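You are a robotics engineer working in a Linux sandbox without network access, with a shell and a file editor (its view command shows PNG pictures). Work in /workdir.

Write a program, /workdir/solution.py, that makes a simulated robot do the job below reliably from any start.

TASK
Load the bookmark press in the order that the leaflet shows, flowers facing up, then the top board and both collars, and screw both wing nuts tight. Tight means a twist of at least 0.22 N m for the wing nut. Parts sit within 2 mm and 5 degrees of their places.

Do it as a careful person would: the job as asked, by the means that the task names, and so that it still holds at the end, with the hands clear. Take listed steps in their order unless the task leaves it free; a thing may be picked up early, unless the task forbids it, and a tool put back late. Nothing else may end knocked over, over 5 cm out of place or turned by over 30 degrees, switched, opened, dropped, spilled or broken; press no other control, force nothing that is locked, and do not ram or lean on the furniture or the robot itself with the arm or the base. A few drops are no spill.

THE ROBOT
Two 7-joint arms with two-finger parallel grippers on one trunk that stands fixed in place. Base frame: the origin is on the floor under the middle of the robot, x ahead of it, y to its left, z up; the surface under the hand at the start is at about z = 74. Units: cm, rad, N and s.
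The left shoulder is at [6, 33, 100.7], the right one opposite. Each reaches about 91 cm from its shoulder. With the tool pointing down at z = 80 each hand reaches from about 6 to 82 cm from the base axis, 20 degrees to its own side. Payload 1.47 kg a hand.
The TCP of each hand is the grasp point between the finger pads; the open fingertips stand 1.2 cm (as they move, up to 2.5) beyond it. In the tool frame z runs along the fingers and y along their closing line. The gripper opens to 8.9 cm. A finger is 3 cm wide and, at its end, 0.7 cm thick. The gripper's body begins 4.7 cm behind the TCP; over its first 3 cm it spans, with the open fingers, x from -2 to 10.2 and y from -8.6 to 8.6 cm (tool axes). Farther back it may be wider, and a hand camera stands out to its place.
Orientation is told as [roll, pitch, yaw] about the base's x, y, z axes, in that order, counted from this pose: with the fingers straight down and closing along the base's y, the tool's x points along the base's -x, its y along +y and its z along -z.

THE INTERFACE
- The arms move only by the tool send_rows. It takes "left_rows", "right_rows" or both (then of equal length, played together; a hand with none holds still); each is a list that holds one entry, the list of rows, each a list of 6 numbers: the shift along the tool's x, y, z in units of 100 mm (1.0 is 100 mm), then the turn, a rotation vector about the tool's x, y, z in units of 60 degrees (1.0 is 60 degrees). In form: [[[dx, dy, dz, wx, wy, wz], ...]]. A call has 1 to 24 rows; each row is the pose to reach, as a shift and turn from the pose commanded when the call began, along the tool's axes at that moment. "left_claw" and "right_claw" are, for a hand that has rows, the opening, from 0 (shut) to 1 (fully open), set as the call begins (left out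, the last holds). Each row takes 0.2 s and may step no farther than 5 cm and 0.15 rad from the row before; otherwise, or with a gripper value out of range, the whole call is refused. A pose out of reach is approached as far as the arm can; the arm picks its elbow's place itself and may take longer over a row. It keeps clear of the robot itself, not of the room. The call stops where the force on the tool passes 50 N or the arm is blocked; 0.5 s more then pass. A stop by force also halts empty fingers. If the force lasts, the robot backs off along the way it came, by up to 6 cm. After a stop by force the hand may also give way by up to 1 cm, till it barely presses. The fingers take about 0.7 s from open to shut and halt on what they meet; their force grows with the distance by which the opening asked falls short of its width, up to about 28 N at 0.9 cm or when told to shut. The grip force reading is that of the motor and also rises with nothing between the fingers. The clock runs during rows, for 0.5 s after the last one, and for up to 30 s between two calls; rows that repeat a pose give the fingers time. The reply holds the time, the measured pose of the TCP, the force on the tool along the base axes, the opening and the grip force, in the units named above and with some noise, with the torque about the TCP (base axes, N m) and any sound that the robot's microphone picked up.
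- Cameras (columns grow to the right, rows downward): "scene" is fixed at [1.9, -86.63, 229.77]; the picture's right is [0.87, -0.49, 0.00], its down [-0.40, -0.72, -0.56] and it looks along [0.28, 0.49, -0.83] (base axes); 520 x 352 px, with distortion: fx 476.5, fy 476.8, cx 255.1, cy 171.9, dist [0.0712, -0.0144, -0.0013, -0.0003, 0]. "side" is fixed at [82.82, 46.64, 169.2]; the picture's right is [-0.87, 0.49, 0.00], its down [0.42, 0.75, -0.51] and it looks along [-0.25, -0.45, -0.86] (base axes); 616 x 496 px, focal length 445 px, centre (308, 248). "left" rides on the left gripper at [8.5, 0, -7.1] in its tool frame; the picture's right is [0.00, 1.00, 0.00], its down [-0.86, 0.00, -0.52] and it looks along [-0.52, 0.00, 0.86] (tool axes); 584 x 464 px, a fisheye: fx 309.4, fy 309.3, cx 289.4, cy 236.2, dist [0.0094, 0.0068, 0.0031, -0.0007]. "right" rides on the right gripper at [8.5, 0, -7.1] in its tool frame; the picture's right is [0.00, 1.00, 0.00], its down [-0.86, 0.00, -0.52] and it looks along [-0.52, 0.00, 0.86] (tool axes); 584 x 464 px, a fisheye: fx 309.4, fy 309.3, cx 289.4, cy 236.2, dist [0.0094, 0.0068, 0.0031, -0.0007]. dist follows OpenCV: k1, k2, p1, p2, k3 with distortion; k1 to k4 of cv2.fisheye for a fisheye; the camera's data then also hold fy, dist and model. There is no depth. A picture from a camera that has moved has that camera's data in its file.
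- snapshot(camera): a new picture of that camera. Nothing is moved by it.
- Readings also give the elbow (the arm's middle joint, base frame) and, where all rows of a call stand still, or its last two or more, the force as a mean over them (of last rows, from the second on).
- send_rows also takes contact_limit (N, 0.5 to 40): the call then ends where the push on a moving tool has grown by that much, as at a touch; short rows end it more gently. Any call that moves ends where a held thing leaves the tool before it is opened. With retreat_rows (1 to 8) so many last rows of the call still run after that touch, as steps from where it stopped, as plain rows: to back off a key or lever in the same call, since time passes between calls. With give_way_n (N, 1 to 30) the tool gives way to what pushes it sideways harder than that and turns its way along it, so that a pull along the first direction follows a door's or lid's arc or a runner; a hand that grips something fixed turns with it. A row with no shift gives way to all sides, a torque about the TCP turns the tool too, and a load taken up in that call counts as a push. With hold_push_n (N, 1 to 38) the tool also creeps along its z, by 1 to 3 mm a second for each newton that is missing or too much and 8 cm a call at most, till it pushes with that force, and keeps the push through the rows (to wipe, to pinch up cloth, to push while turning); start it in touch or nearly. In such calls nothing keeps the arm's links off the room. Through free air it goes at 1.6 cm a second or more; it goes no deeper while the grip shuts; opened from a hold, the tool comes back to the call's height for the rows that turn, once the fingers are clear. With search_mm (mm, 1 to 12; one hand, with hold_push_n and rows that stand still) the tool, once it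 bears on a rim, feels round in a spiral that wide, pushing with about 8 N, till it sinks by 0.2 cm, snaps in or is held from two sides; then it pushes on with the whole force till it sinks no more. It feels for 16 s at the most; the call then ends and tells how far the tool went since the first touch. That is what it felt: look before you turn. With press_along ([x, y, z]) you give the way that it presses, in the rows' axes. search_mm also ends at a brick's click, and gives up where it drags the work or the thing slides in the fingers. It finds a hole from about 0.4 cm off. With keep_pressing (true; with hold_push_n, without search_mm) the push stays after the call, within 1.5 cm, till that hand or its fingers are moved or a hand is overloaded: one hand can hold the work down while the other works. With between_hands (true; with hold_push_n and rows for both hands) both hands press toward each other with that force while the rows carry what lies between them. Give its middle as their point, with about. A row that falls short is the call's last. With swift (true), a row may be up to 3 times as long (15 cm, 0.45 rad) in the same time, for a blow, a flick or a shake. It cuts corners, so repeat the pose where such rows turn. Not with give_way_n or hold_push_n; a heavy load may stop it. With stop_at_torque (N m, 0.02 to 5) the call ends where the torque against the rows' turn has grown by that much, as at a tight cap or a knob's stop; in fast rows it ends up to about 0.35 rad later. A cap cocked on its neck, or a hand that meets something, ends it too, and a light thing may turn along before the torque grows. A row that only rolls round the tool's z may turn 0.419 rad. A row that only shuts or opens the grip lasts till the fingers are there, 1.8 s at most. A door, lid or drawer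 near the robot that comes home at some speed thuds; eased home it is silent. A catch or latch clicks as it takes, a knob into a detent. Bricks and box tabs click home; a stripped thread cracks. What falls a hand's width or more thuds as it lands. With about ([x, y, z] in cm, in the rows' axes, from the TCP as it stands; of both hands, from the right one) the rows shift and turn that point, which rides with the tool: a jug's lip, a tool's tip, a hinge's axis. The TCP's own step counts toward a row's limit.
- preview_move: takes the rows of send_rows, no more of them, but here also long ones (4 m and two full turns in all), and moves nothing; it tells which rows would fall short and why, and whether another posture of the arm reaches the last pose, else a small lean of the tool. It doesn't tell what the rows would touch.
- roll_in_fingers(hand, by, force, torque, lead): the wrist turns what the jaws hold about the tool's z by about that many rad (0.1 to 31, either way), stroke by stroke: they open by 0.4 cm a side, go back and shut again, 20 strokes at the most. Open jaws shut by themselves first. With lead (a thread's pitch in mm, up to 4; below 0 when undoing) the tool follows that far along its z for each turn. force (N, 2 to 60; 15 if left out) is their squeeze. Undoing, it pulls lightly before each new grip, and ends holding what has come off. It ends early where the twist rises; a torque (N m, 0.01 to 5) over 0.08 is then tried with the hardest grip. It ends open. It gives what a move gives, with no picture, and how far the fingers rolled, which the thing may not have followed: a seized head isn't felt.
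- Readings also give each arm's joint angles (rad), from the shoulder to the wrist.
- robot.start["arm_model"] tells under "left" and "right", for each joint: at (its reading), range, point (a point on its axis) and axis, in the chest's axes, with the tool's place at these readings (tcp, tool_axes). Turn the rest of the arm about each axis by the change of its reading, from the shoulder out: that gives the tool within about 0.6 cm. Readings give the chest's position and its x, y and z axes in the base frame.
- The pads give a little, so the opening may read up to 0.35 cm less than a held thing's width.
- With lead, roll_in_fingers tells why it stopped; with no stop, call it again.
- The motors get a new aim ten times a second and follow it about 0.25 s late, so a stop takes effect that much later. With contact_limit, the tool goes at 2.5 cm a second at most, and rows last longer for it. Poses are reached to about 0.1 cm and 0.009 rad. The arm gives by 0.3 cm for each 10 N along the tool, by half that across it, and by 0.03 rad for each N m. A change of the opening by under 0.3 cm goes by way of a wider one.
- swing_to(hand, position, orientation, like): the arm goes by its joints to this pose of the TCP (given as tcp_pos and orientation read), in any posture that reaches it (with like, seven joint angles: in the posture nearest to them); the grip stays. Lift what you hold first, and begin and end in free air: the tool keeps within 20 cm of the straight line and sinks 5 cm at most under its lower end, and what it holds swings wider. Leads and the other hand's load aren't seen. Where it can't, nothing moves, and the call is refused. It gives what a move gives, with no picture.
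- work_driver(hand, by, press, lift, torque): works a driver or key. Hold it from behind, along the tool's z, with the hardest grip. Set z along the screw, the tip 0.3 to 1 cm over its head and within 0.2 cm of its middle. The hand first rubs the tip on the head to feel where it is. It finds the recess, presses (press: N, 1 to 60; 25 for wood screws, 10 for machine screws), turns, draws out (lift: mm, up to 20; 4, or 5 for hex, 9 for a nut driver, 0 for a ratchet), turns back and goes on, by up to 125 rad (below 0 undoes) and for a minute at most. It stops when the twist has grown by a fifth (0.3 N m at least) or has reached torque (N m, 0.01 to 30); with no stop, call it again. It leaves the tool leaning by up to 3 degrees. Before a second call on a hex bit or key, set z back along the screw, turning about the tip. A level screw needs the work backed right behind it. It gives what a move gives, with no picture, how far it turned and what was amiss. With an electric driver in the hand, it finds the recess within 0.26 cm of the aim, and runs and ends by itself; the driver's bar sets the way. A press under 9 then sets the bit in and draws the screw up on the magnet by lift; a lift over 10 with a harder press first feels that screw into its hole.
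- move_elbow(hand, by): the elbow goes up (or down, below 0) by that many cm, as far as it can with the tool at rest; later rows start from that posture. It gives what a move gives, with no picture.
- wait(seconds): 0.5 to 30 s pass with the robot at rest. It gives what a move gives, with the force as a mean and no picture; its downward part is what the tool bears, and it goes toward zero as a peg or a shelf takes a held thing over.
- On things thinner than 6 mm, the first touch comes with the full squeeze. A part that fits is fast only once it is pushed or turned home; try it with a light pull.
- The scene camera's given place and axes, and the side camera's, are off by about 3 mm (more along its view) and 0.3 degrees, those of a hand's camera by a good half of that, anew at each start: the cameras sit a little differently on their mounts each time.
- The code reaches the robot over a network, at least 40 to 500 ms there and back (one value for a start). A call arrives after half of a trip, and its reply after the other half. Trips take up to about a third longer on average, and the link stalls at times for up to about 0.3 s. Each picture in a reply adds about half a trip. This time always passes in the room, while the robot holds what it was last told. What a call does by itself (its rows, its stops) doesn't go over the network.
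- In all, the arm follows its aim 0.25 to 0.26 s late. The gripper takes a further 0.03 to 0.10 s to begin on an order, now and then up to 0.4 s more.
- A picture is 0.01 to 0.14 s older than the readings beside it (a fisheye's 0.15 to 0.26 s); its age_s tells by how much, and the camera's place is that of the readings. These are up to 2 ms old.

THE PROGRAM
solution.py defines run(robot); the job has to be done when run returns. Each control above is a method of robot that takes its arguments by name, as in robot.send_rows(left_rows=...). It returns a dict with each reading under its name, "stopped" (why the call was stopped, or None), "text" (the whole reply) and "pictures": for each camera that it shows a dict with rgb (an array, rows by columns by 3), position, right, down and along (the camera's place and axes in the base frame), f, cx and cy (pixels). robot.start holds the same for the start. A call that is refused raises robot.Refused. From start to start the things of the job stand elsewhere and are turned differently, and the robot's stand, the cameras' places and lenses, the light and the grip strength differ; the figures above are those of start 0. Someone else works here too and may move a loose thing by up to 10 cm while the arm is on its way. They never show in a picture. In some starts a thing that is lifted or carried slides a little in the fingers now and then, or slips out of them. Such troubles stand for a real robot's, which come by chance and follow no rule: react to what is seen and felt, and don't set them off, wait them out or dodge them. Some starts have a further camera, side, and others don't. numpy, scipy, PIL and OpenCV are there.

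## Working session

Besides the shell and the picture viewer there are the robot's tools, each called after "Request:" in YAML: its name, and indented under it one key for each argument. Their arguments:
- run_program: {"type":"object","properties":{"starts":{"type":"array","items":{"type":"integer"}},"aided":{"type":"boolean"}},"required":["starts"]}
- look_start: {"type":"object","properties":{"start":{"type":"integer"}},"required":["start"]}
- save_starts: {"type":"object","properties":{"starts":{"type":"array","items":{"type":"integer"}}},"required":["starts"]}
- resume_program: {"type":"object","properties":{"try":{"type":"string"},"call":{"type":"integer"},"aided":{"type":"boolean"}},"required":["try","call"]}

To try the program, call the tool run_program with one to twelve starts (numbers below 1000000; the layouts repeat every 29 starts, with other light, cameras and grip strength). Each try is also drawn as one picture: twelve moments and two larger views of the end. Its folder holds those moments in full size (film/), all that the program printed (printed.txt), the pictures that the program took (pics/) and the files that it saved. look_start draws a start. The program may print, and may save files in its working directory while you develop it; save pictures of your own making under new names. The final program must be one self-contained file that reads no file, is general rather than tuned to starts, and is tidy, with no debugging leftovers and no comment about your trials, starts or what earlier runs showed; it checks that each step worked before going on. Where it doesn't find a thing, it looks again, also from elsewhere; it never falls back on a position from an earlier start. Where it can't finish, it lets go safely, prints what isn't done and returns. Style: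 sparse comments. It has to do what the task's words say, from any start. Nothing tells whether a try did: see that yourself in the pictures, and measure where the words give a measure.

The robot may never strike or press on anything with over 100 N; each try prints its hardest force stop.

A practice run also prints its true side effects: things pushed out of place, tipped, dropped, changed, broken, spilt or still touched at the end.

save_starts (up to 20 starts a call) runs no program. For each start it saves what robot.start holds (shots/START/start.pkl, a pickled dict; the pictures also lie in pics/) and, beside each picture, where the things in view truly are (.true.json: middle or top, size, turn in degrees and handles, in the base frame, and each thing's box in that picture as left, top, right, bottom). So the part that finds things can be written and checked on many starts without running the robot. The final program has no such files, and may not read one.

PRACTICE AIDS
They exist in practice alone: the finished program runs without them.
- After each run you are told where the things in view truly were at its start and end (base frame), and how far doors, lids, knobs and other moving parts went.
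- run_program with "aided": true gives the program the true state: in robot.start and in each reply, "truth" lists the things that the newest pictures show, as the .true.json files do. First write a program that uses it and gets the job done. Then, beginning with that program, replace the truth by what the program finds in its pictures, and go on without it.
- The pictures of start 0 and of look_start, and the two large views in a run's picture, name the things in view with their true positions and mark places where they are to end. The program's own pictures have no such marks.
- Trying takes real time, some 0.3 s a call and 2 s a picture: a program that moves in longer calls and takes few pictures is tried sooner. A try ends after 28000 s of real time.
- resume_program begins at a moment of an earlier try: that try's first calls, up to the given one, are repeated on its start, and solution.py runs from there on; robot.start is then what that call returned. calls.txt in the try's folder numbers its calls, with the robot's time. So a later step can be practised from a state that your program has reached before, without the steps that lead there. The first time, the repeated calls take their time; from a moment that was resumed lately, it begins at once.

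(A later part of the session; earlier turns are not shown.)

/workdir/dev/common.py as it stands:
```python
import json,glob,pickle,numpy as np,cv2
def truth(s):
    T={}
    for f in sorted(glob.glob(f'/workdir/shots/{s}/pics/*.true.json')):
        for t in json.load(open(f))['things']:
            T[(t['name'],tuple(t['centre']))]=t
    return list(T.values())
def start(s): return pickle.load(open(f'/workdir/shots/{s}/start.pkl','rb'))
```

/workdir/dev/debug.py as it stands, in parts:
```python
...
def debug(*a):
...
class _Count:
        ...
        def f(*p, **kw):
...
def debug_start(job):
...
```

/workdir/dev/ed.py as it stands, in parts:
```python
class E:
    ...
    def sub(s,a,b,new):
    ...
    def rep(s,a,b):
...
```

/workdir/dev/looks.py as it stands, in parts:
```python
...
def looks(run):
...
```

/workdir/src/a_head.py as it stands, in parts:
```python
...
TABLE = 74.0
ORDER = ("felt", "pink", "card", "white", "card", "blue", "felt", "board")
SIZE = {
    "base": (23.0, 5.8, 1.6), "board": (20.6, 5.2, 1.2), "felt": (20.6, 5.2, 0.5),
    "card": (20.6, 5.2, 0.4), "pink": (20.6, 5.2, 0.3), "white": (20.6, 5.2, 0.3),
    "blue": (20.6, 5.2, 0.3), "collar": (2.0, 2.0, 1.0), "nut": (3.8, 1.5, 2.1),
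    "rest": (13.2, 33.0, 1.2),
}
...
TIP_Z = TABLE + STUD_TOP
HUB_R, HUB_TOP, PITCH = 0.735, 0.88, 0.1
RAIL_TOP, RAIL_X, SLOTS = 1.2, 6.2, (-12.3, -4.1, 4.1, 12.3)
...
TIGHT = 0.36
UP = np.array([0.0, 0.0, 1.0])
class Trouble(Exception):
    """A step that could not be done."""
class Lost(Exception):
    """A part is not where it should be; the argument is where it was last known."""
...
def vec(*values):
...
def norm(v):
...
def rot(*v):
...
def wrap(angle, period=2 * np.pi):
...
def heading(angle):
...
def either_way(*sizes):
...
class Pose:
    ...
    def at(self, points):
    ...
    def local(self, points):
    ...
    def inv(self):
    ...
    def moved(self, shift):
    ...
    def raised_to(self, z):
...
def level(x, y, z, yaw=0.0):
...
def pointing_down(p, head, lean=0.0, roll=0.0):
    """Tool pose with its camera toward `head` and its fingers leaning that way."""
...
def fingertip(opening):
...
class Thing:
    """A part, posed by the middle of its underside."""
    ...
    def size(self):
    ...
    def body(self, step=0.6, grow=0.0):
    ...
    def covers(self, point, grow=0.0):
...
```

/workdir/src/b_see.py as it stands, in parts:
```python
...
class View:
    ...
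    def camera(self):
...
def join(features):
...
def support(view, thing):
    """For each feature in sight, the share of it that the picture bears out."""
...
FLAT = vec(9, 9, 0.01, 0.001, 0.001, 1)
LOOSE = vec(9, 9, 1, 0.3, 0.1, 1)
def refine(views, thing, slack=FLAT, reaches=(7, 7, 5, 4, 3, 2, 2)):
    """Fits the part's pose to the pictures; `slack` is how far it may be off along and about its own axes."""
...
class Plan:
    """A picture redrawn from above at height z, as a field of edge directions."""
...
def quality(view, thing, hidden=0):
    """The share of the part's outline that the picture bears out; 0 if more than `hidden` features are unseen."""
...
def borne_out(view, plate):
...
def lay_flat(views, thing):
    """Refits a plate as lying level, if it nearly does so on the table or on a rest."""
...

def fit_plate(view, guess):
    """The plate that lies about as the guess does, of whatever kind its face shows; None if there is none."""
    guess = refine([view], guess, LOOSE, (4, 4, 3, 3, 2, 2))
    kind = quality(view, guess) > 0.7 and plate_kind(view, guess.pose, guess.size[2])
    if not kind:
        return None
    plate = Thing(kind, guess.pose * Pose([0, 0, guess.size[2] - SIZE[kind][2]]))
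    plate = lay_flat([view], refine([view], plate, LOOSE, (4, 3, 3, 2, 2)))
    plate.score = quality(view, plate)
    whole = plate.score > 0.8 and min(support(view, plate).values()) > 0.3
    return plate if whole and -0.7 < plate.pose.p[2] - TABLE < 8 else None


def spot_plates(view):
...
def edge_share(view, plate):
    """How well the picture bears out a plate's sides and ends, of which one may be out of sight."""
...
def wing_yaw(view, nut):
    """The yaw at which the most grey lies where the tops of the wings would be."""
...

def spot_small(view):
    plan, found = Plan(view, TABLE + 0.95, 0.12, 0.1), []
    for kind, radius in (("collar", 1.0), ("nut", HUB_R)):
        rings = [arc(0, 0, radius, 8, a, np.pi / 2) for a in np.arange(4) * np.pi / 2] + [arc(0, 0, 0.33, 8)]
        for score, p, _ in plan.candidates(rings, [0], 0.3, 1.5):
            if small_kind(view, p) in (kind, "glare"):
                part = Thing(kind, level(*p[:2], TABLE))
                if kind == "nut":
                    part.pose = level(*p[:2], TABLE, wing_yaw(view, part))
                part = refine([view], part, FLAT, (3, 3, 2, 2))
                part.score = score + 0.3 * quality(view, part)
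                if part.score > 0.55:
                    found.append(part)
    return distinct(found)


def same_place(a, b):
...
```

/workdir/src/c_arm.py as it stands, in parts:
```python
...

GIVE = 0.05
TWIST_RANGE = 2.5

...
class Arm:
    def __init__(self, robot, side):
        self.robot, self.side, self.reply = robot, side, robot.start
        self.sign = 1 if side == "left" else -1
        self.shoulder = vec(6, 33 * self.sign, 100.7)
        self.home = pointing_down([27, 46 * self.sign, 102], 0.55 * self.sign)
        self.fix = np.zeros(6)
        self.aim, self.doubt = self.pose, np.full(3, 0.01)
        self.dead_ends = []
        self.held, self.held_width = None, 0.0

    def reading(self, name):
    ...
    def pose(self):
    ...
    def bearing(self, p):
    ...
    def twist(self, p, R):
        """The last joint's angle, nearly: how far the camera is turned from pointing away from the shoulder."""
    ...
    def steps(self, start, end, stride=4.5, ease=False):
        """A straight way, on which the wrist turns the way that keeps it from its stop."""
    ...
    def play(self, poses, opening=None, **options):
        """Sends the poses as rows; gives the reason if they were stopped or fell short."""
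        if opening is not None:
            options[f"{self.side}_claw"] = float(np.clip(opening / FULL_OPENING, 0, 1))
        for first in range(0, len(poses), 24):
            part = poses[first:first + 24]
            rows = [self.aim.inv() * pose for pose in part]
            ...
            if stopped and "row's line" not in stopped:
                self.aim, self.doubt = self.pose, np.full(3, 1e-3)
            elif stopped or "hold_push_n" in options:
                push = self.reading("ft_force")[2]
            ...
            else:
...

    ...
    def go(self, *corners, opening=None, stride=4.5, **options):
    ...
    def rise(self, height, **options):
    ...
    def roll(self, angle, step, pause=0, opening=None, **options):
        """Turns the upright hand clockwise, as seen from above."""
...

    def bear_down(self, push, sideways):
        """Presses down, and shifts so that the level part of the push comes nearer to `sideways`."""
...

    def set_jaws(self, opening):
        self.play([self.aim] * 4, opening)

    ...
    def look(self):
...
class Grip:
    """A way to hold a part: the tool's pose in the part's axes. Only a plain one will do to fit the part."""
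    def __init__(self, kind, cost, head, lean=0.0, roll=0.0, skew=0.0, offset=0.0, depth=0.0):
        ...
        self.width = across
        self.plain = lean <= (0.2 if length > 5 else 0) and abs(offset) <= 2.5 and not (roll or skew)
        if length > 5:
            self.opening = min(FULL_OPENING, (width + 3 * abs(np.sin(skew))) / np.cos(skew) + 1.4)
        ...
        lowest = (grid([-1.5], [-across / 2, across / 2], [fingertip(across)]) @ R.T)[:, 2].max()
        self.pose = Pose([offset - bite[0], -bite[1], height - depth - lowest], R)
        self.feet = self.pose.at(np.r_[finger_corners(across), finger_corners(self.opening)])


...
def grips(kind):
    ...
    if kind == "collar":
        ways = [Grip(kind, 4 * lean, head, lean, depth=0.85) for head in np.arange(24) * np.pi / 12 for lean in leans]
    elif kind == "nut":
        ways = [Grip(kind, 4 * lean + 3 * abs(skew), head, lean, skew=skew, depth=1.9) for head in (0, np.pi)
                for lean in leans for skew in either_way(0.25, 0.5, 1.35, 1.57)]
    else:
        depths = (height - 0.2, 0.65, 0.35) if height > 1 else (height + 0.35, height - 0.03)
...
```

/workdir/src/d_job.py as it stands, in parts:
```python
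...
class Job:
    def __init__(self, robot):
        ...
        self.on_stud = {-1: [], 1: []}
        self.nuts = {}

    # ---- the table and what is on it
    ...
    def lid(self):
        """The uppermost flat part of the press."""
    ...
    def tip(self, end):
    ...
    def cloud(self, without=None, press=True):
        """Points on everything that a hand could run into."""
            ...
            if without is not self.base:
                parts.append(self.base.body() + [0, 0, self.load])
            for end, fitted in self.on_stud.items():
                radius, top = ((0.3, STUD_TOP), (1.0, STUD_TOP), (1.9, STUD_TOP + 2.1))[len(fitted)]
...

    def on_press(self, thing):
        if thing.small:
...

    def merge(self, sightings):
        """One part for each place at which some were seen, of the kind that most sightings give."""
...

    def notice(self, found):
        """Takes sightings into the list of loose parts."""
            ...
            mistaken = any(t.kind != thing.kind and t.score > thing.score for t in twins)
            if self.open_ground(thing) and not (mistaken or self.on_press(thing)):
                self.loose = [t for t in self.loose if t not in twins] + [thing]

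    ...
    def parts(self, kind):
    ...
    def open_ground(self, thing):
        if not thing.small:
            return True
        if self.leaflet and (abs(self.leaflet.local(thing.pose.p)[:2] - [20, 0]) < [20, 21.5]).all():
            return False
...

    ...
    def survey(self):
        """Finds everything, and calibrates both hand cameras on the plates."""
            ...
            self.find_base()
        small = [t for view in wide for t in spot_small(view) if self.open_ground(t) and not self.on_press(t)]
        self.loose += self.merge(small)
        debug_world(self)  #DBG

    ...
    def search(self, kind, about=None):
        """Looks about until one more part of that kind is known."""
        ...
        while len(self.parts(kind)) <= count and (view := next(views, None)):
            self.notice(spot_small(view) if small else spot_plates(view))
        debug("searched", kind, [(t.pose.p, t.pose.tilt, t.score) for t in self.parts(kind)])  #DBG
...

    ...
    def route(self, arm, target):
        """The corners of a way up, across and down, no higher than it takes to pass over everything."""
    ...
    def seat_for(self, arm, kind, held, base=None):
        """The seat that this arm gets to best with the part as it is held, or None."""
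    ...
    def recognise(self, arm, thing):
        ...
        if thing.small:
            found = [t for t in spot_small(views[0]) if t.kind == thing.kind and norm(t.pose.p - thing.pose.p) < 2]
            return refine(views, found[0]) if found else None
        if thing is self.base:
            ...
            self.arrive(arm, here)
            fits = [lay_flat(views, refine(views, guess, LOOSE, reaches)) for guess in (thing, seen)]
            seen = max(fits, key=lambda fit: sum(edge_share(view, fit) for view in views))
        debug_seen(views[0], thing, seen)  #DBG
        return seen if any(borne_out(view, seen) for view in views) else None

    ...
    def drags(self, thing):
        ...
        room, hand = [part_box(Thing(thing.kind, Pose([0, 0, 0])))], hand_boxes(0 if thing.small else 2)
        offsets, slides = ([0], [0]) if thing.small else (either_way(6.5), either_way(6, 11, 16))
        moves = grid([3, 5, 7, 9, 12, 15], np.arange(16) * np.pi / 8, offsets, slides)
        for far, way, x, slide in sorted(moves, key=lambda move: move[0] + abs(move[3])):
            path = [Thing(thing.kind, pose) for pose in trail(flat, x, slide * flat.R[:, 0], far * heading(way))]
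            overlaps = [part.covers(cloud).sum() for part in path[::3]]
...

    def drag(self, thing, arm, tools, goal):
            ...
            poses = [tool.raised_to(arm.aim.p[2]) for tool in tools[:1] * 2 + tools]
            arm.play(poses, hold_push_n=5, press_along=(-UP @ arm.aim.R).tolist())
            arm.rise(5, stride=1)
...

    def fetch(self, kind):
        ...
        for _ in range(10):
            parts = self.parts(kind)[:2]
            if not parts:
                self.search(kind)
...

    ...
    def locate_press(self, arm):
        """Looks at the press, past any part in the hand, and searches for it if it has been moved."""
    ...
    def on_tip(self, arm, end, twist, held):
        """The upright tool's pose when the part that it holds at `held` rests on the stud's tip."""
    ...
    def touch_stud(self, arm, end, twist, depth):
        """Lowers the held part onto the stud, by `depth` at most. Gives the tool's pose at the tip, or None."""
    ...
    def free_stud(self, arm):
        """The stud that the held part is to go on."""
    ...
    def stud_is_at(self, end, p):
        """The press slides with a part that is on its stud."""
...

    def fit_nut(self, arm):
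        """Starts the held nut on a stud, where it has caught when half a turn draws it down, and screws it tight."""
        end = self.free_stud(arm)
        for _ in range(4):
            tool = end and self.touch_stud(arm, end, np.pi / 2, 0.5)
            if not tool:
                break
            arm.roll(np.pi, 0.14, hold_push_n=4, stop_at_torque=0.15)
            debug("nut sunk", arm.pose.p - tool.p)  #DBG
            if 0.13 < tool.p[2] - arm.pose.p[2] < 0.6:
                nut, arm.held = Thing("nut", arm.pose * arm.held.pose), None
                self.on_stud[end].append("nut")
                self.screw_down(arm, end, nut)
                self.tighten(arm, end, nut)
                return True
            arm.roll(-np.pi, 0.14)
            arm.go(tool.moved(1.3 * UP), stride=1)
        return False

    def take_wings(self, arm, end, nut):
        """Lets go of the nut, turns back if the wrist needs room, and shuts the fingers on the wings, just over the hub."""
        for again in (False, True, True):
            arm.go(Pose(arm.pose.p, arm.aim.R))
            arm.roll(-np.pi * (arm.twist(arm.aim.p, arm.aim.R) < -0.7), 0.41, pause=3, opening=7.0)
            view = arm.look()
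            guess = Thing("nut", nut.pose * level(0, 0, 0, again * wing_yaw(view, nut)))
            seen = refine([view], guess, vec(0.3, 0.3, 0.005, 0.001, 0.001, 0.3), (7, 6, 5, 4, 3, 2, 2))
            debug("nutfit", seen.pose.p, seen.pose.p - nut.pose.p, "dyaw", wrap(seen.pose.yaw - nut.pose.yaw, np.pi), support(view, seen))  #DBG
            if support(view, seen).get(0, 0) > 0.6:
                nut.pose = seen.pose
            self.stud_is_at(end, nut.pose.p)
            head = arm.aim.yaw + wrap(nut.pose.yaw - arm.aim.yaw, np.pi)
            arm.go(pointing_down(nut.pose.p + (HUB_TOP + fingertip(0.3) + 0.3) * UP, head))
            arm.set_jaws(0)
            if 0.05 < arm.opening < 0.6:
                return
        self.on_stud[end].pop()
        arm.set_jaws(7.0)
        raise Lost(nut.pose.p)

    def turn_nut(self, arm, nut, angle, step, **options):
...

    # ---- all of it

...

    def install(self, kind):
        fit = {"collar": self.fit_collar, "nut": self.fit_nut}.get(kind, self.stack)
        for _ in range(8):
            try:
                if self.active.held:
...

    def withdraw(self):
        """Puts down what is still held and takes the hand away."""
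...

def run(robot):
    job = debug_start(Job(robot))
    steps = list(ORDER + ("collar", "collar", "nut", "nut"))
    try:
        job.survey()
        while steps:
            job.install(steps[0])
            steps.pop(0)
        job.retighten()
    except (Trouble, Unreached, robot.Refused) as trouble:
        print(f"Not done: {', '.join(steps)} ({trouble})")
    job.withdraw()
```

```bash
cd /workdir && cat dev/plan.py /tmp/dr.py dev/data.py | head -120
```

```text
import sys; sys.path.insert(0,'/workdir/dev')
from data import *
from common import truth, start
import types,time,itertools
S.debug=lambda *a:None
def world(s):
    tr=truth(s); rb=types.SimpleNamespace(start=start(s)); job=Job(rb)
    T=things(tr); job.base=[t for t in T if t.kind=='base'][0]; job.loose=[t for t in T if t.kind!='base']
    for t in job.loose: t.score=2
    job.rests=[Thing('rest',level(*t['centre'][:2],74,np.radians(t['yaw']))) for t in tr if t['name']=='layer rest']
    L=[t for t in tr if t['name']=='leaflet']
    job.leaflet=level(L[0]['centre'][0]-9.65,L[0]['centre'][1],74) if L else None
    job.active=job.arms[0]
    return job
if __name__=='__main__':
  for s in (map(int,sys.argv[1:]) if sys.argv[1:] else range(29)):
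    job=world(s); t0=time.time(); out=[]
    studs=[job.base.pose.at([e*STUD_X,0,STUD_TOP+4.2]) for e in (-1,1)]
    sp=[max(a.spare_reach(p,pointing_down(p,0).R) for a in job.arms) for p in studs]
    for kind in ORDER+('collar','collar','nut','nut'):
        parts=[t for t in job.loose if t.kind==kind]
        if not parts: out.append(kind+':unseen')
        else:
            pl=[(job.straight_way(t),t) for t in parts]; ok=[p for p in pl if p[0]]
            if ok:
                (a,g),t=ok[0]
                if g.cost>0: out.append('%s:c%.1f'%(kind,g.cost))
            else:
                pl=[(next(job.takes(t,False),None),t) for t in parts]; ok=[p for p in pl if p[0]]; t=parts[0]
                if not ok: out.append(kind+':NOGRIP')
                else:
                    (a,g),t=ok[0]; a.held=Thing(kind,g.pose.inv()); T=t.pose*g.pose
                    a.reply=dict(a.reply); a.reply[a.side+'_tcp_pos']=T.p; a.reply[a.side+'_orientation']=Rotation.from_matrix(T.R@np.diag([-1.,1,-1])).as_euler('xyz'); a.reply[a.side+'_opening']=g.width
                    job.loose.remove(t); p=next((q for q in itertools.islice(job.free_places(a),300) if job.straight_way(Thing(kind,q))),None); job.loose.append(t); a.held=None
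                    out.append('%s:re(c%.1f sk%.1f %s)'%(kind,g.cost,g.skew,'ok' if p else 'NOPLACE'))
            job.loose.remove(t)
        if kind in ('collar','nut'):
            e=min(job.on_stud,key=lambda e:len(job.on_stud[e])); job.on_stud[e].append(kind)
        else: job.layers.append(kind)
    print(s,'%.0fs'%(time.time()-t0),job.base.pose.p[:2],'%.0f'%np.degrees(job.base.pose.yaw),'stud spare',np.round(sp,1),'L' if job.leaflet else '-',' '.join(out),flush=True)
import sys; sys.path.insert(0,'/workdir/dev')
from plan import *
ims=[]
for s in (6,7,13,22):
    job=world(s); b=[t for t in job.loose if t.kind=='board'][0]
    job.loose=[t for t in job.loose if t.small or t is b]
    if s==7: b.pose=Pose([83.3,25.88,74.86],rot(0,.24,0)@rot(0,0,np.radians(92))); job.leaflet=level(89.5,11,74)
    if s==13: job.leaflet=level(90.5,-6,74)
    if s==22: job.leaflet=level(89.5,11,74)
    t0=time.time(); g=next(job.takes(b,False),None); S.debug=lambda *a:print('   ',*a)
    d=next(job.drags(b),None); print(s,g and (g[1].cost,g[1].skew),'%.1fs'%(time.time()-t0))
    k=6; im=np.full((k*55,k*70,3),255,np.uint8)
    def px(P): return np.c_[(75-P[:,1])*k,(105-P[:,0])*k].astype(np.int32)
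    for u in px(job.cloud(b)): cv2.circle(im,tuple(map(int,u)),1,(90,90,90),-1)
    for p,c in ((b.pose,(0,0,255)),)+(((d[2],(0,160,0)),) if d else ()): cv2.polylines(im,[px(p.at(np.array([[-10.3,-2.6,0],[10.3,-2.6,0],[10.3,2.6,0],[-10.3,2.6,0]])))],True,c,2)
    if d: cv2.polylines(im,[px(np.array([t.at([0,0,2.5]) for t in d[1]]))],False,(255,0,0),2)
    cv2.putText(im,str(s),(4,20),0,.7,(0,0,255),2); ims.append(cv2.copyMakeBorder(im,1,1,1,1,0))
cv2.imwrite('/workdir/view/geo.png',np.vstack([np.hstack(ims[i:i+4]) for i in range(0,len(ims),4)]))
import sys,pickle,numpy as np,cv2,glob,importlib.util,types
sys.path.insert(0,'/workdir/dev')
S=types.ModuleType('S'); exec(compile(''.join(open(f).read() for f in sorted(glob.glob('/workdir/src/*.py'))),'src','exec'),S.__dict__)
globals().update({k:v for k,v in S.__dict__.items() if not k.startswith('__')})
np.set_printoptions(precision=2,suppress=True,linewidth=170)
NAMES={'press base':'base','felt pad':'felt','pink blotter':'pink','white blotter':'white','blue blotter':'blue','corrugated card':'card','top board':'board','brass collar':'collar','wing nut':'nut'}
def tool(r,h): return Pose(r[h+'_tcp_pos'],Rotation.from_euler('xyz',r[h+'_orientation']).as_matrix()@np.diag([-1.,1,-1]))
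def things(tr):
    out=[]
    for t in tr:
        if t['name'] in NAMES:
            k=NAMES[t['name']]; z=t['foot_top_z'][0]
            if k=='board': z=t['centre'][2]-.6
            th=Thing(k,level(*t['centre'][:2],z,np.radians(t['yaw']))); th.t=t; out.append(th)
    return out
def load(s,run='006'):
    D=pickle.load(open(glob.glob(f'/workdir/runs/{run}_start{s}/D.pkl')[0],'rb')); fix={'left':np.zeros(6),'right':np.zeros(6)}; V=[]
    for d in D:
        v=View(d['pic'],fix[d['h']],tool(d['r'],d['h']),d['r'][d['h']+'_opening']); v.tag=d['tag']; v.h=d['h']; v.truth=things(d['truth']); V.append(v)
    return V,fix
def draw(v,ths,k=2,load=0):
    im=cv2.resize(v.rgb[...,::-1].astype(np.uint8),None,fx=k,fy=k,interpolation=cv2.INTER_CUBIC)
    cs,_=cv2.findContours(cv2.resize(v.free,None,fx=k,fy=k,interpolation=cv2.INTER_NEAREST),cv2.RETR_LIST,cv2.CHAIN_APPROX_SIMPLE); cv2.drawContours(im,cs,-1,(255,128,0),1)
    for t in ths:
        P,e,_,_=match_edges(v,t,3)
        for u,x in zip(v.pixel(P),e): cv2.circle(im,tuple(int(a) for a in ((u+.5)*k-.5)*8),8,(0,255,0) if abs(x)<1.1 else (0,0,255),-1,cv2.LINE_AA,3)
    return im
def loadcal(s):
    V,fix=load(s); f,T=pickle.load(open(f'/tmp/cal{s}.pkl','rb'))
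    for h in fix: fix[h][:]=f[h]
    return V,[Thing(k,Pose(p,R)) for k,p,R in T]
S.debug=lambda *a:None
```

```bash
cd /workdir && cp -r src /tmp/src_v4 && cat dev/ed.py && cat > /tmp/e1.py <<'E'
import sys; sys.path.insert(0,'/workdir/dev')
from ed import E
with E('src/c_arm.py') as e:
    e.rep('GIVE = 0.05\n','GIVE, SPLAY = 0.05, 0.027  # cm per N of downward push: up, and away from the shoulder\n')
    e.rep('''        self.aim, self.doubt = self.pose, np.full(3, 0.01)
''','''        self.aim, self.doubt, self.push = self.pose, np.full(3, 0.01), 0.0
''')
    e.rep('''        for first in range(0, len(poses), 24):
''','''        before, self.push = self.push, options.get("hold_push_n", 0.0)
        if self.push:
            splay = SPLAY * (self.push - before) * heading(self.bearing(self.aim.p))
            poses = [pose.moved(-min(1, 0.4 * row) * splay) for row, pose in enumerate(poses, 1)]
        for first in range(0, len(poses), 24):
''')
    e.rep('''            elif stopped or "hold_push_n" in options:''','''            elif stopped or self.push:''')
    e.sub('    def bear_down(','    def set_jaws(','''    def bear_down(self, push, sideways=0.0):
        """Presses down, and shifts so that the level part of the push comes nearer to `sideways`."""
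        shift = 0.02 * (self.reading("ft_force") + sideways) * [1, 1, 0]
        self.play([self.aim.moved(shift)] * 3, hold_push_n=push)

    def ease_off(self):
        """Takes the push away by degrees, so that nothing springs aside."""
        while self.push > 3:
            self.bear_down(max(1.0, self.push - 6))
        self.go(Pose(self.pose.p, self.aim.R))

''')
    e.rep('''        ways = [Grip(kind, 4 * lean, head, lean, depth=0.85) for head in np.arange(24) * np.pi / 12 for lean in leans]
''','''        ways = [Grip(kind, 4 * lean + abs(offset), head, lean, offset=offset, depth=0.85)
                for head in np.arange(24) * np.pi / 12 for lean in leans for offset in either_way(0.7)]
''')
    e.rep('''        ways = [Grip(kind, 4 * lean + 3 * abs(skew), head, lean, skew=skew, depth=1.9) for head in (0, np.pi)
                for lean in leans for skew in either_way(0.25, 0.5, 1.35, 1.57)]
''','''        ways = [Grip(kind, 4 * lean + 3 * abs(skew), head, lean, skew=skew, depth=1.9) for head in (0, np.pi)
                for lean in leans for skew in either_way(0.25, 0.5, 1.35, 1.57)]
''')
    e.rep('''        self.plain = lean <= (0.2 if length > 5 else 0) and abs(offset) <= 2.5 and not (roll or skew)
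''','''        self.plain = not (roll or skew) and (lean <= 0.2 and abs(offset) <= 2.5 if length > 5 else not (lean or offset))
''')
    e.rep('''        self.pose = Pose([offset - bite[0], -bite[1], height - depth - lowest], R)
''','''        self.pose = Pose(offset * heading(head) + [-bite[0], -bite[1], height - depth - lowest], R)
''')
with E('src/d_job.py') as e:
    e.rep('''        self.nuts = {}
''','''        self.steps = list(ORDER + ("collar", "collar", "nut", "nut"))
''')
    e.rep('''                parts.append(self.base.body() + [0, 0, self.load])
''','''                heights = np.linspace(TABLE, self.top - 0.15, 8)
                parts += [np.c_[self.lid().body()[::2, :2], np.full(len(self.lid().body()) // 2, z)] for z in heights]
                parts.append(self.base.body())
''')
    e.rep('''            parts = self.parts(kind)[:2]
''','''            parts = self.parts(kind)[:self.steps.count(kind)]
''')
    e.sub('    def fit_nut(','    # ---- all of it','''    def fit_nut(self, arm):
        """Starts the held nut on a stud, where it has caught when half a turn draws it down, and screws it tight."""
        end = self.free_stud(arm)
        for _ in range(4):
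            tool = end and self.touch_stud(arm, end, np.pi / 2, 0.5)
            if not tool:
                break
            arm.roll(np.pi, 0.14, hold_push_n=3, stop_at_torque=0.15)
            debug("nut sunk", arm.pose.p - tool.p)  #DBG
            if 0.13 < tool.p[2] - arm.pose.p[2] < 0.6:
                nut = Thing("nut", (arm.pose * arm.held.pose).raised_to(TIP_Z - LEAD_IN - PITCH / 2))
                arm.held = None
                self.on_stud[end].append("nut")
                self.screw_down(arm, end, nut)
                self.tighten(arm, end, nut)
                return True
            arm.roll(-np.pi, 0.14)
            arm.go(tool.moved(1.3 * UP), stride=1)
        return False

    def take_wings(self, arm, end, nut):
        """Lets go of the nut, turns back if the wrist needs room, and shuts the fingers on the wings."""
        for again in (False, True, True):
            arm.ease_off()
            arm.roll(-np.pi * (arm.twist(arm.aim.p, arm.aim.R) < -0.7), 0.41, pause=3, opening=7.0)
            view = arm.look()
            guess = Thing("nut", nut.pose * level(0, 0, 0, again * wing_yaw(view, nut)))
            seen = refine([view], guess, vec(0.3, 0.3, 0.005, 0.001, 0.001, 0.3), (7, 6, 5, 4, 3, 2, 2))
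            debug("nutfit", seen.pose.p, seen.pose.p - nut.pose.p, "dyaw", wrap(seen.pose.yaw - nut.pose.yaw, np.pi), support(view, seen))  #DBG
            if support(view, seen).get(0, 0) > 0.6:
                nut.pose = seen.pose
            self.stud_is_at(end, nut.pose.p)
            head = arm.aim.yaw + wrap(nut.pose.yaw - arm.aim.yaw, np.pi)
            arm.go(pointing_down(nut.pose.p + (HUB_TOP + fingertip(0.3) + 0.3) * UP, head))
            arm.set_jaws(0)
            if 0.05 < arm.opening < 0.6:
                return
        self.on_stud[end].pop()
        arm.set_jaws(7.0)
        raise Lost(nut.pose.p)

    def turn_nut(self, arm, nut, angle, step, **options):
        """Turns the nut, and counts how far down the thread it has gone."""
        before = arm.pose.yaw
        arm.roll(angle, step, **options)
        turned = wrap(before - arm.pose.yaw - angle / 2) + angle / 2
        nut.pose = level(*nut.pose.p[:2], nut.pose.p[2] - PITCH * turned / (2 * np.pi), arm.pose.yaw)

    def screw_down(self, arm, end, nut):
        """Runs the nut down to its collar by half turns, with a light hand."""
        for _ in range(20):
            self.take_wings(arm, end, nut)
            gap = nut.pose.p[2] - self.top - SIZE["collar"][2]
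            if gap < 0.02:
                return
            room = min(np.pi, arm.twist(arm.aim.p, arm.aim.R) + 2.4, 2 * np.pi * gap / PITCH)
            self.turn_nut(arm, nut, room, 0.14, hold_push_n=1.5, stop_at_torque=0.08)
            debug("STROKE z", nut.pose.p[2], "by hand", arm.pose.p[2] - fingertip(arm.opening) - HUB_TOP, arm.reply["stopped"])  #DBG
        raise Trouble("a wing nut binds on its stud")

    def tighten(self, arm, end, nut):
        """Turns the nut on in small steps. A push down and toward its middle keeps the press from turning along."""
        inward, twists = -4 * end * self.base.pose.R[:, 0], [0.0]
        while len(twists) < 50 and np.mean(twists[-2:]) < TIGHT and sum(t > 0.2 for t in twists) < 10:
            if arm.twist(arm.aim.p, arm.aim.R) < (-2.3 if twists[-1] > 0.1 else -1.2):
                self.take_wings(arm, end, nut)
            for push in (6, 12, 18, 25, 25) if arm.push < 25 else ():
                arm.bear_down(push, inward * push / 25)
            self.turn_nut(arm, nut, 0.12 if twists[-1] > 0.1 or len(twists) < 3 else 0.3, 0.05, hold_push_n=25)
            moving = arm.reading("wrist_torque")[2]  #DBG
            arm.bear_down(25, inward)
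            twists.append(arm.reading("wrist_torque")[2])
            debug("TIGHT", len(twists), twists[-1], moving, "F", self.base.pose.R.T @ arm.reading("ft_force") * [end, 1, 1], "z", nut.pose.p[2], "by hand", arm.pose.p[2] - fingertip(arm.opening) - HUB_TOP, "op", arm.opening)  #DBG
        arm.ease_off()
        arm.set_jaws(7.0)
        arm.rise(4)
        if np.mean(twists[-3:]) < 0.28:
            raise Trouble("a wing nut would not tighten")
        debug("base before", self.base.pose.p, np.degrees(self.base.pose.yaw))  #DBG
        self.locate_press(arm)
        debug("base after", self.base.pose.p, np.degrees(self.base.pose.yaw))  #DBG

''')
    e.rep('''        for _ in range(8):
            try:''','''        for _ in range(12):
            try:''')
    e.sub('def run(robot):','    job.withdraw()','''def run(robot):
    job = debug_start(Job(robot))
    try:
        job.survey()
        while job.steps:
            job.install(job.steps[0])
            job.steps.pop(0)
    except (Trouble, Unreached, robot.Refused) as trouble:
        print(f"Not done: {', '.join(job.steps)} ({trouble})")
''')
with E('src/a_head.py') as e:
    e.rep('HUB_R, HUB_TOP, PITCH = 0.735, 0.88, 0.1','HUB_R, HUB_TOP, LEAD_IN, PITCH = 0.735, 0.88, 0.25, 0.1')
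E
python /tmp/e1.py && tail -14 src/d_job.py
```

```text
class E:
    def __init__(s,p): s.p='/workdir/'+p; s.s=open(s.p).read()
    def __enter__(s): return s
    def __exit__(s,t,*a):
        if not t: open(s.p,'w').write(s.s)
    def sub(s,a,b,new):
        i=s.s.index(a); j=s.s.index(b,i) if b else len(s.s); s.s=s.s[:i]+new+s.s[j:]
    def rep(s,a,b):
        assert a in s.s,a
        s.s=s.s.replace(a,b)
            arm.rise(4)
        self.travel(arm, arm.home)


def run(robot):
    job = debug_start(Job(robot))
    try:
        job.survey()
        while job.steps:
            job.install(job.steps[0])
            job.steps.pop(0)
    except (Trouble, Unreached, robot.Refused) as trouble:
        print(f"Not done: {', '.join(job.steps)} ({trouble})")
    job.withdraw()
```

```bash
cd /workdir && cat > /tmp/e2.py <<'E'
import sys; sys.path.insert(0,'/workdir/dev')
from ed import E
with E('src/c_arm.py') as e:
    e.rep('''                self.aim, self.doubt = self.pose, np.full(3, 1e-3)
''','''                self.aim, self.doubt, self.push = self.pose, np.full(3, 1e-3), 0.0
''')
with E('src/b_see.py') as e:
    e.rep('''def spot_small(view):
    plan, found = Plan(view, TABLE + 0.95, 0.12, 0.1), []''','''def spot_small(view, z=TABLE):
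    """The collars and nuts that stand at that height."""
    plan, found = Plan(view, z + 0.95, 0.12, 0.1), []''')
    e.rep('part = Thing(kind, level(*p[:2], TABLE))','part = Thing(kind, level(*p[:2], z))')
    e.rep('part.pose = level(*p[:2], TABLE, wing_yaw(view, part))','part.pose = level(*p[:2], z, wing_yaw(view, part))')
    e.rep('''    return plate if whole and -0.7 < plate.pose.p[2] - TABLE < 8 else None
''','''    return plate if whole and -1.2 < plate.body(30)[:, 2].min() - TABLE < 2.8 else None
''')
    e.rep('''def fit_plate(view, guess):''','''def best_fit(views, guesses, reaches):
    """The best of the fits from these guesses and from the last one rolled, since a side may pass for an edge."""
    pivot = Pose([0, 0, guesses[-1].size[2]])
    rolled = [Thing(guesses[-1].kind, guesses[-1].pose * pivot * Pose([0, 0, 0], rot(roll, 0, 0)) * pivot.inv())
              for roll in (-0.24, -0.12, 0.12, 0.24)]
    fits = [refine(views, guess, LOOSE, reaches) for guess in guesses + rolled]
    return lay_flat(views, max(fits, key=lambda fit: sum(quality(view, fit, 4) for view in views)))


def fit_plate(view, guess):''')
with E('src/d_job.py') as e:
    e.rep('''                heights = np.linspace(TABLE, self.top - 0.15, 8)
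                parts += [np.c_[self.lid().body()[::2, :2], np.full(len(self.lid().body()) // 2, z)] for z in heights]
                parts.append(self.base.body())
''','''                face = self.lid().body()[::2] * [1, 1, 0]
                parts += [self.base.body()] + [face + z * UP for z in np.linspace(TABLE, self.top - 0.15, 7)]
''')
    e.sub('    def on_press(','    def merge(','''    def on_press(self, plate):
        return norm(self.base.pose.local(plate.pose.p)[:2]) < 1.0 and plate.pose.p[2] < self.top + 0.5

    def spot_loose(self, view):
        """The collars and nuts that stand on the table or on the top board, and not on a stud."""
        found, closed = [], "board" in self.layers
        for part in spot_small(view):
            rises = np.linspace(1, self.top - TABLE + 2.5 * closed, 6)[:, None]
            sight = part.pose.p + rises * (view.camera.p - part.pose.p) / (view.camera.p[2] - TABLE)
            if self.open_ground(part) and not self.base.covers(sight, 0.2).any():
                found.append(part)
        for part in spot_small(view, self.top) if closed else ():
            if self.lid().covers(part.pose.p) and all(norm((part.pose.p - self.tip(end))[:2]) > (1, 1.5, 3)[len(fitted)]
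                                                      for end, fitted in self.on_stud.items()):
                found.append(part)
        return found

''')
    e.rep('''            if self.open_ground(thing) and not (mistaken or self.on_press(thing)):
''','''            if not mistaken and (thing.small or not self.on_press(thing)):
''')
    e.rep('''        if not thing.small:
            return True
        if self.leaflet and''','''        if self.leaflet and''')
    e.rep('''        small = [t for view in wide for t in spot_small(view) if self.open_ground(t) and not self.on_press(t)]
        self.loose += self.merge(small)
''','''        self.loose += self.merge([part for view in wide for part in self.spot_loose(view)])
''')
    e.rep('self.notice(spot_small(view) if small else spot_plates(view))','self.notice(self.spot_loose(view) if small else spot_plates(view))')
    e.rep('''            found = [t for t in spot_small(views[0]) if t.kind == thing.kind and norm(t.pose.p - thing.pose.p) < 2]
''','''            found = [t for t in spot_small(views[0], thing.pose.p[2]) if t.kind == thing.kind and same_place(t, thing)]
''')
    e.rep('''            fits = [lay_flat(views, refine(views, guess, LOOSE, reaches)) for guess in (thing, seen)]
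            seen = max(fits, key=lambda fit: sum(edge_share(view, fit) for view in views))
''','''            seen = best_fit(views, [seen, thing], reaches)
''')
    e.rep('hold_push_n=5, press_along','hold_push_n=4, press_along')
    e.rep('''        offsets, slides = ([0], [0]) if thing.small else (either_way(6.5), either_way(6, 11, 16))
''','''        offsets, slides = ([0], [0]) if thing.small else (either_way(6.5), either_way(6, 11, 16))
        props = cloud[thing.covers(cloud)]
        offsets = [x for x in offsets if (norm((props - thing.pose.at([x, 0, 0]))[:, :2]) > 4).all()] or offsets
''')
E
python /tmp/e2.py && python /tmp/dr.py && cat > /tmp/t1.py <<'E'
import sys; sys.path.insert(0,'/workdir/dev')
from looks import *
import time
L=looks('016_start123')
for a,b,p,yaw,tilt in ((257,259,[80.779,18.678,75.189],101,0),(288,290,[80.061,17.94,74.814],101,.12),(299,301,[80.066,17.926,74.82],101,.148),(242,244,[83.13,25.885,74.8],92,.266)):
    V=[L(a),L(b)]; th=Thing('board',Pose(p,rot(0,0,np.radians(yaw))@rot(tilt,0,0)))
    R=(12,9,7,5,4,3,2,2); seen=lay_flat(V[:1],refine(V[:1],th,LOOSE,R)); f=best_fit(V,[seen,th],R)
    print(V[0].call,f.pose.p,'%.2f'%f.pose.tilt,[{k:round(x,2) for k,x in support(v,f).items()} for v in V],[borne_out(v,f) for v in V])
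for c in L.calls[:7]: print(c,[(t.kind,t.pose.p.round(1)) for t in spot_plates(L(c)) if t.kind=='board'])
for run,calls in (('016_start88',(345,347,349,351)),('016_start128',(243,245,247,249))):
    L=looks(run)
    for c in calls:
        print(run,c,[(t.kind,t.pose.p.round(2),round(float(t.score),2)) for t in spot_small(L(c),79.5)])
E
python /tmp/t1.py | sed 's/np.float64//g;s/np.int64//g'
```

```text
    drag board [81.9 42.8 74. ] 0.0 0.0 3.0 2.748893571891069 0.0 0.35 0.0 left [79.13 43.95 74.  ] -1.3264502315156905
6 (4.300000000000001, 0.4) 3.5s
7 (6.46, 0.0) 2.3s
    drag board [86.8 31.8 74.3] 1.4901161193847656e-08 -11.0 9.0 2.748893571891069 0.0 0.65 0.0 left [79.83 46.16 74.  ] -1.6929693744344996
13 (6.5200000000000005, -0.55) 6.4s
    drag board [90.2 45.4 74. ] 0.0 -6.0 9.0 2.748893571891069 6.5 0.65 0.0 left [85.73 53.55 74.  ] -2.213921580029324
22 (9.209999999999999, -0.4) 7.9s
257 [80.67 18.69 74.77] 0.26 [{(0): (1.0), (1): (1.0), (2): (1.0), (3): (0.93), (4): (1.0), (5): (0.83)}, {(0): (1.0), (1): (1.0), (2): (1.0), (3): (1.0), (4): (1.0), (5): (1.0)}] [np.True_, np.True_]
288 [79.99 17.95 74.8 ] 0.26 [{(0): (1.0), (1): (1.0), (2): (0.7), (4): (0.92), (5): (1.0)}, {(0): (1.0), (1): (1.0), (2): (0.94), (3): (0.93), (4): (1.0), (5): (1.0)}] [np.True_, np.True_]
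299 [79.98 17.95 74.83] 0.26 [{(0): (1.0), (1): (1.0), (2): (0.67), (4): (1.0), (5): (0.92)}, {(0): (1.0), (1): (1.0), (2): (0.91), (3): (0.93), (4): (1.0), (5): (1.0)}] [np.True_, np.True_]
242 [83.21 25.91 74.86] 0.28 [{(0): (1.0), (1): (1.0), (2): (0.74), (3): (1.0), (4): (1.0), (5): (1.0)}, {(0): (1.0), (1): (1.0), (2): (0.75), (3): (1.0), (4): (1.0), (5): (1.0)}] [np.True_, np.True_]
4 []
6 [('board', array([83.1, 26. , 75. ]))]
8 [('board', array([83.2, 25.9, 74.7]))]
10 []
12 []
14 []
16 []
016_start88 345 [('collar', array([67.55, 11.96, 79.5 ]), 1.11)]
016_start88 347 [('collar', array([67.58, 12.  , 79.5 ]), 1.08), ('nut', array([64.96,  2.49, 79.5 ]), 0.6), ('collar', array([53.91, 10.28, 79.5 ]), 0.59)]
016_start88 349 [('collar', array([67.55, 11.99, 79.5 ]), 1.1), ('nut', array([63.86, -0.36, 79.5 ]), 0.73), ('collar', array([53.86, 10.23, 79.5 ]), 0.68), ('nut', array([44.01,  4.1 , 79.5 ]), 0.64)]
016_start88 351 [('collar', array([67.57, 12.01, 79.5 ]), 0.85), ('collar', array([53.89, 10.25, 79.5 ]), 0.67)]
016_start128 243 [('collar', array([ 55.81, -10.81,  79.5 ]), 1.05), ('nut', array([47.68, -0.16, 79.5 ]), 0.6)]
016_start128 245 [('collar', array([ 55.8 , -10.79,  79.5 ]), 1.05), ('nut', array([61.68, -3.28, 79.5 ]), 0.63), ('collar', array([ 79.33, -26.03,  79.5 ]), 0.61), ('nut', array([45.76,  0.96, 79.5 ]), 0.59)]
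016_start128 247 [('collar', array([ 55.78, -10.83,  79.5 ]), 0.95), ('nut', array([62.41, -5.58, 79.5 ]), 0.7), ('nut', array([46.88, -1.52, 79.5 ]), 0.61)]
016_start128 249 [('collar', array([ 55.8 , -10.89,  79.5 ]), 0.91), ('nut', array([61.33, -8.28, 79.5 ]), 0.69), ('nut', array([45.57, -4.13, 79.5 ]), 0.55)]
```

View /workdir/view/geo.png

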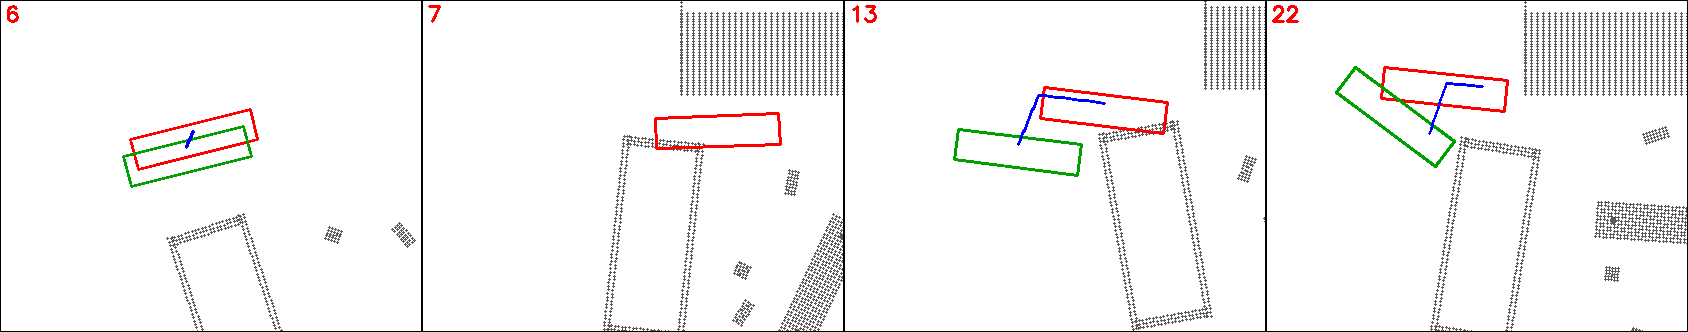

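```bash
cd /workdir && cat > /tmp/t2.py <<'E'
import sys; sys.path.insert(0,'/workdir/dev')
from looks import *
L=looks('016_start123')
for cs in ((4,6),(251,253,255),(304,306,308)):
    V=[L(c) for c in cs]; best=None
    for dy in (0,-1.5,-3):
      for dyaw in (0,-4,-8,-12):
        t=refine(V,Thing('rest',level(65.38,36.6+dy,74,np.radians(84+dyaw))),FLAT,(12,9,7,5,4,3,2)); q=np.mean([np.mean(list(support(v,t).values()) or [0]) for v in V])
        if not best or q>best[0]: best=q,t
    print(cs,best[0],best[1].pose.p,np.degrees(best[1].pose.yaw))
E
python /tmp/t2.py
```

```text
(4, 6) 0.41796875 [65.38 36.61 74.  ] 83.90070909443182
(251, 253, 255) 0.9169730392156863 [65.4  35.21 74.  ] 76.33830425506605
(304, 306, 308) 0.847139190821256 [65.23 34.62 74.  ] 74.04710989328954
```

```bash
cd /workdir && cat > /tmp/e3.py <<'E'
import sys; sys.path.insert(0,'/workdir/dev')
from ed import E
with E('src/d_job.py') as e:
    e.rep('''        props = cloud[thing.covers(cloud)]
        offsets = [x for x in offsets if (norm((props - thing.pose.at([x, 0, 0]))[:, :2]) > 4).all()] or offsets
''','')
E
python /tmp/e3.py && python /tmp/dr.py && python dev/plan.py 0 1 5 9 17 26 28
cat > dev/x_drop.py <<'E'
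_RNG = {}
def _start_no():
    import re
    m = re.search(r'start(\d+)', os.getcwd())
    return int(m.group(1)) if m else 1
_fetch = Job.fetch
def fetch(self, kind):
    arm = _fetch(self, kind); key = (len(self.layers), str(self.on_stud)); n = _start_no()
    rng = _RNG.setdefault('rng', np.random.default_rng(n))
    if n % 2 == 0 and key not in _RNG:
        _RNG[key] = 1
        if rng.random() < (0.8 if arm.held.small else 0.2):
            if arm.held.small:
                goal = self.on_tip(arm, self.free_stud(arm), 0.0, vec(7.5, 0, 4.1))
            else:
                goal = self.seat_for(arm, kind, arm.held.pose).raised_to(TIP_Z + 0.9) * arm.held.pose.inv()
            way = [arm.aim]
            for c in self.route(arm, goal): way += arm.steps(way[-1], c, 3.5)
            k = max(2, int(rng.uniform(.3, 1) * len(way) + 1))
            arm.play(way[1:k]); debug('INJECT', kind, (arm.pose * arm.held.pose).p, 'base', self.base.pose.local((arm.pose * arm.held.pose).p))
            held, arm.held = arm.held, None
            arm.play((way[k:] + way[-1:] * 3)[:3], opening=8.8); arm.set_jaws(0); arm.held = held
    return arm
Job.fetch = fetch
E
python dev/build.py dev/x_drop.py
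```

```text
    drag board [81.9 42.8 74. ] 0.0 0.0 3.0 2.748893571891069 0.0 0.35 0.0 left [79.13 43.95 74.  ] -1.3264502315156905
6 (4.300000000000001, 0.4) 3.3s
    drag board [83.3  25.88 74.86] 0.24000000000000069 -6.0 5.0 3.9269908169872414 6.5 0.35 0.0 left [81.51 16.59 74.  ] 1.8457506726322377
7 (6.46, 0.0) 1.5s
    drag board [86.8 31.8 74.3] 1.4901161193847656e-08 -11.0 7.0 2.748893571891069 6.5 0.65 0.0 left [84.23 44.51 74.  ] -2.1125136656806625
13 (6.5200000000000005, -0.55) 8.2s
    drag board [90.2 45.4 74. ] 0.0 -6.0 9.0 2.748893571891069 6.5 0.65 0.0 left [85.73 53.55 74.  ] -2.213921580029324
22 (9.209999999999999, -0.4) 8.1s
0 15s [45.9  0.6] -161 stud spare [15.  27.2] - collar:re(c2.0 sk0.0 ok) nut:re(c2.0 sk0.0 ok)
1 0s [62.5 11.7] 9 stud spare [18.6  3.6] - felt:c0.5 card:c0.3 felt:c0.3
5 1s [45.4 -8.1] -67 stud spare [22.6 25.3] - board:re(c2.4 sk0.0 ok) nut:re(c0.4 sk0.0 ok)
9 2s [62.6  9. ] 116 stud spare [ 3.4 16.4] - nut:re(c0.8 sk0.0 ok) nut:re(c3.5 sk-0.5 ok)
17 151s [65.8  6.8] -43 stud spare [14.5 -1.8] - pink:c0.6 card:c0.6 felt:c0.6 collar:re(c0.0 sk0.0 NOPLACE) nut:re(c0.0 sk0.0 NOPLACE)
26 1s [54.4 18.6] 179 stud spare [12.6 29.1] - board:re(c2.0 sk0.0 ok) nut:re(c2.0 sk0.0 ok) nut:re(c4.1 sk-1.4 ok)
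28 1s [61.3  3.3] -71 stud spare [14.9  7.1] - board:re(c3.4 sk0.2 ok) nut:re(c2.0 sk0.0 ok)
1758 lines
```

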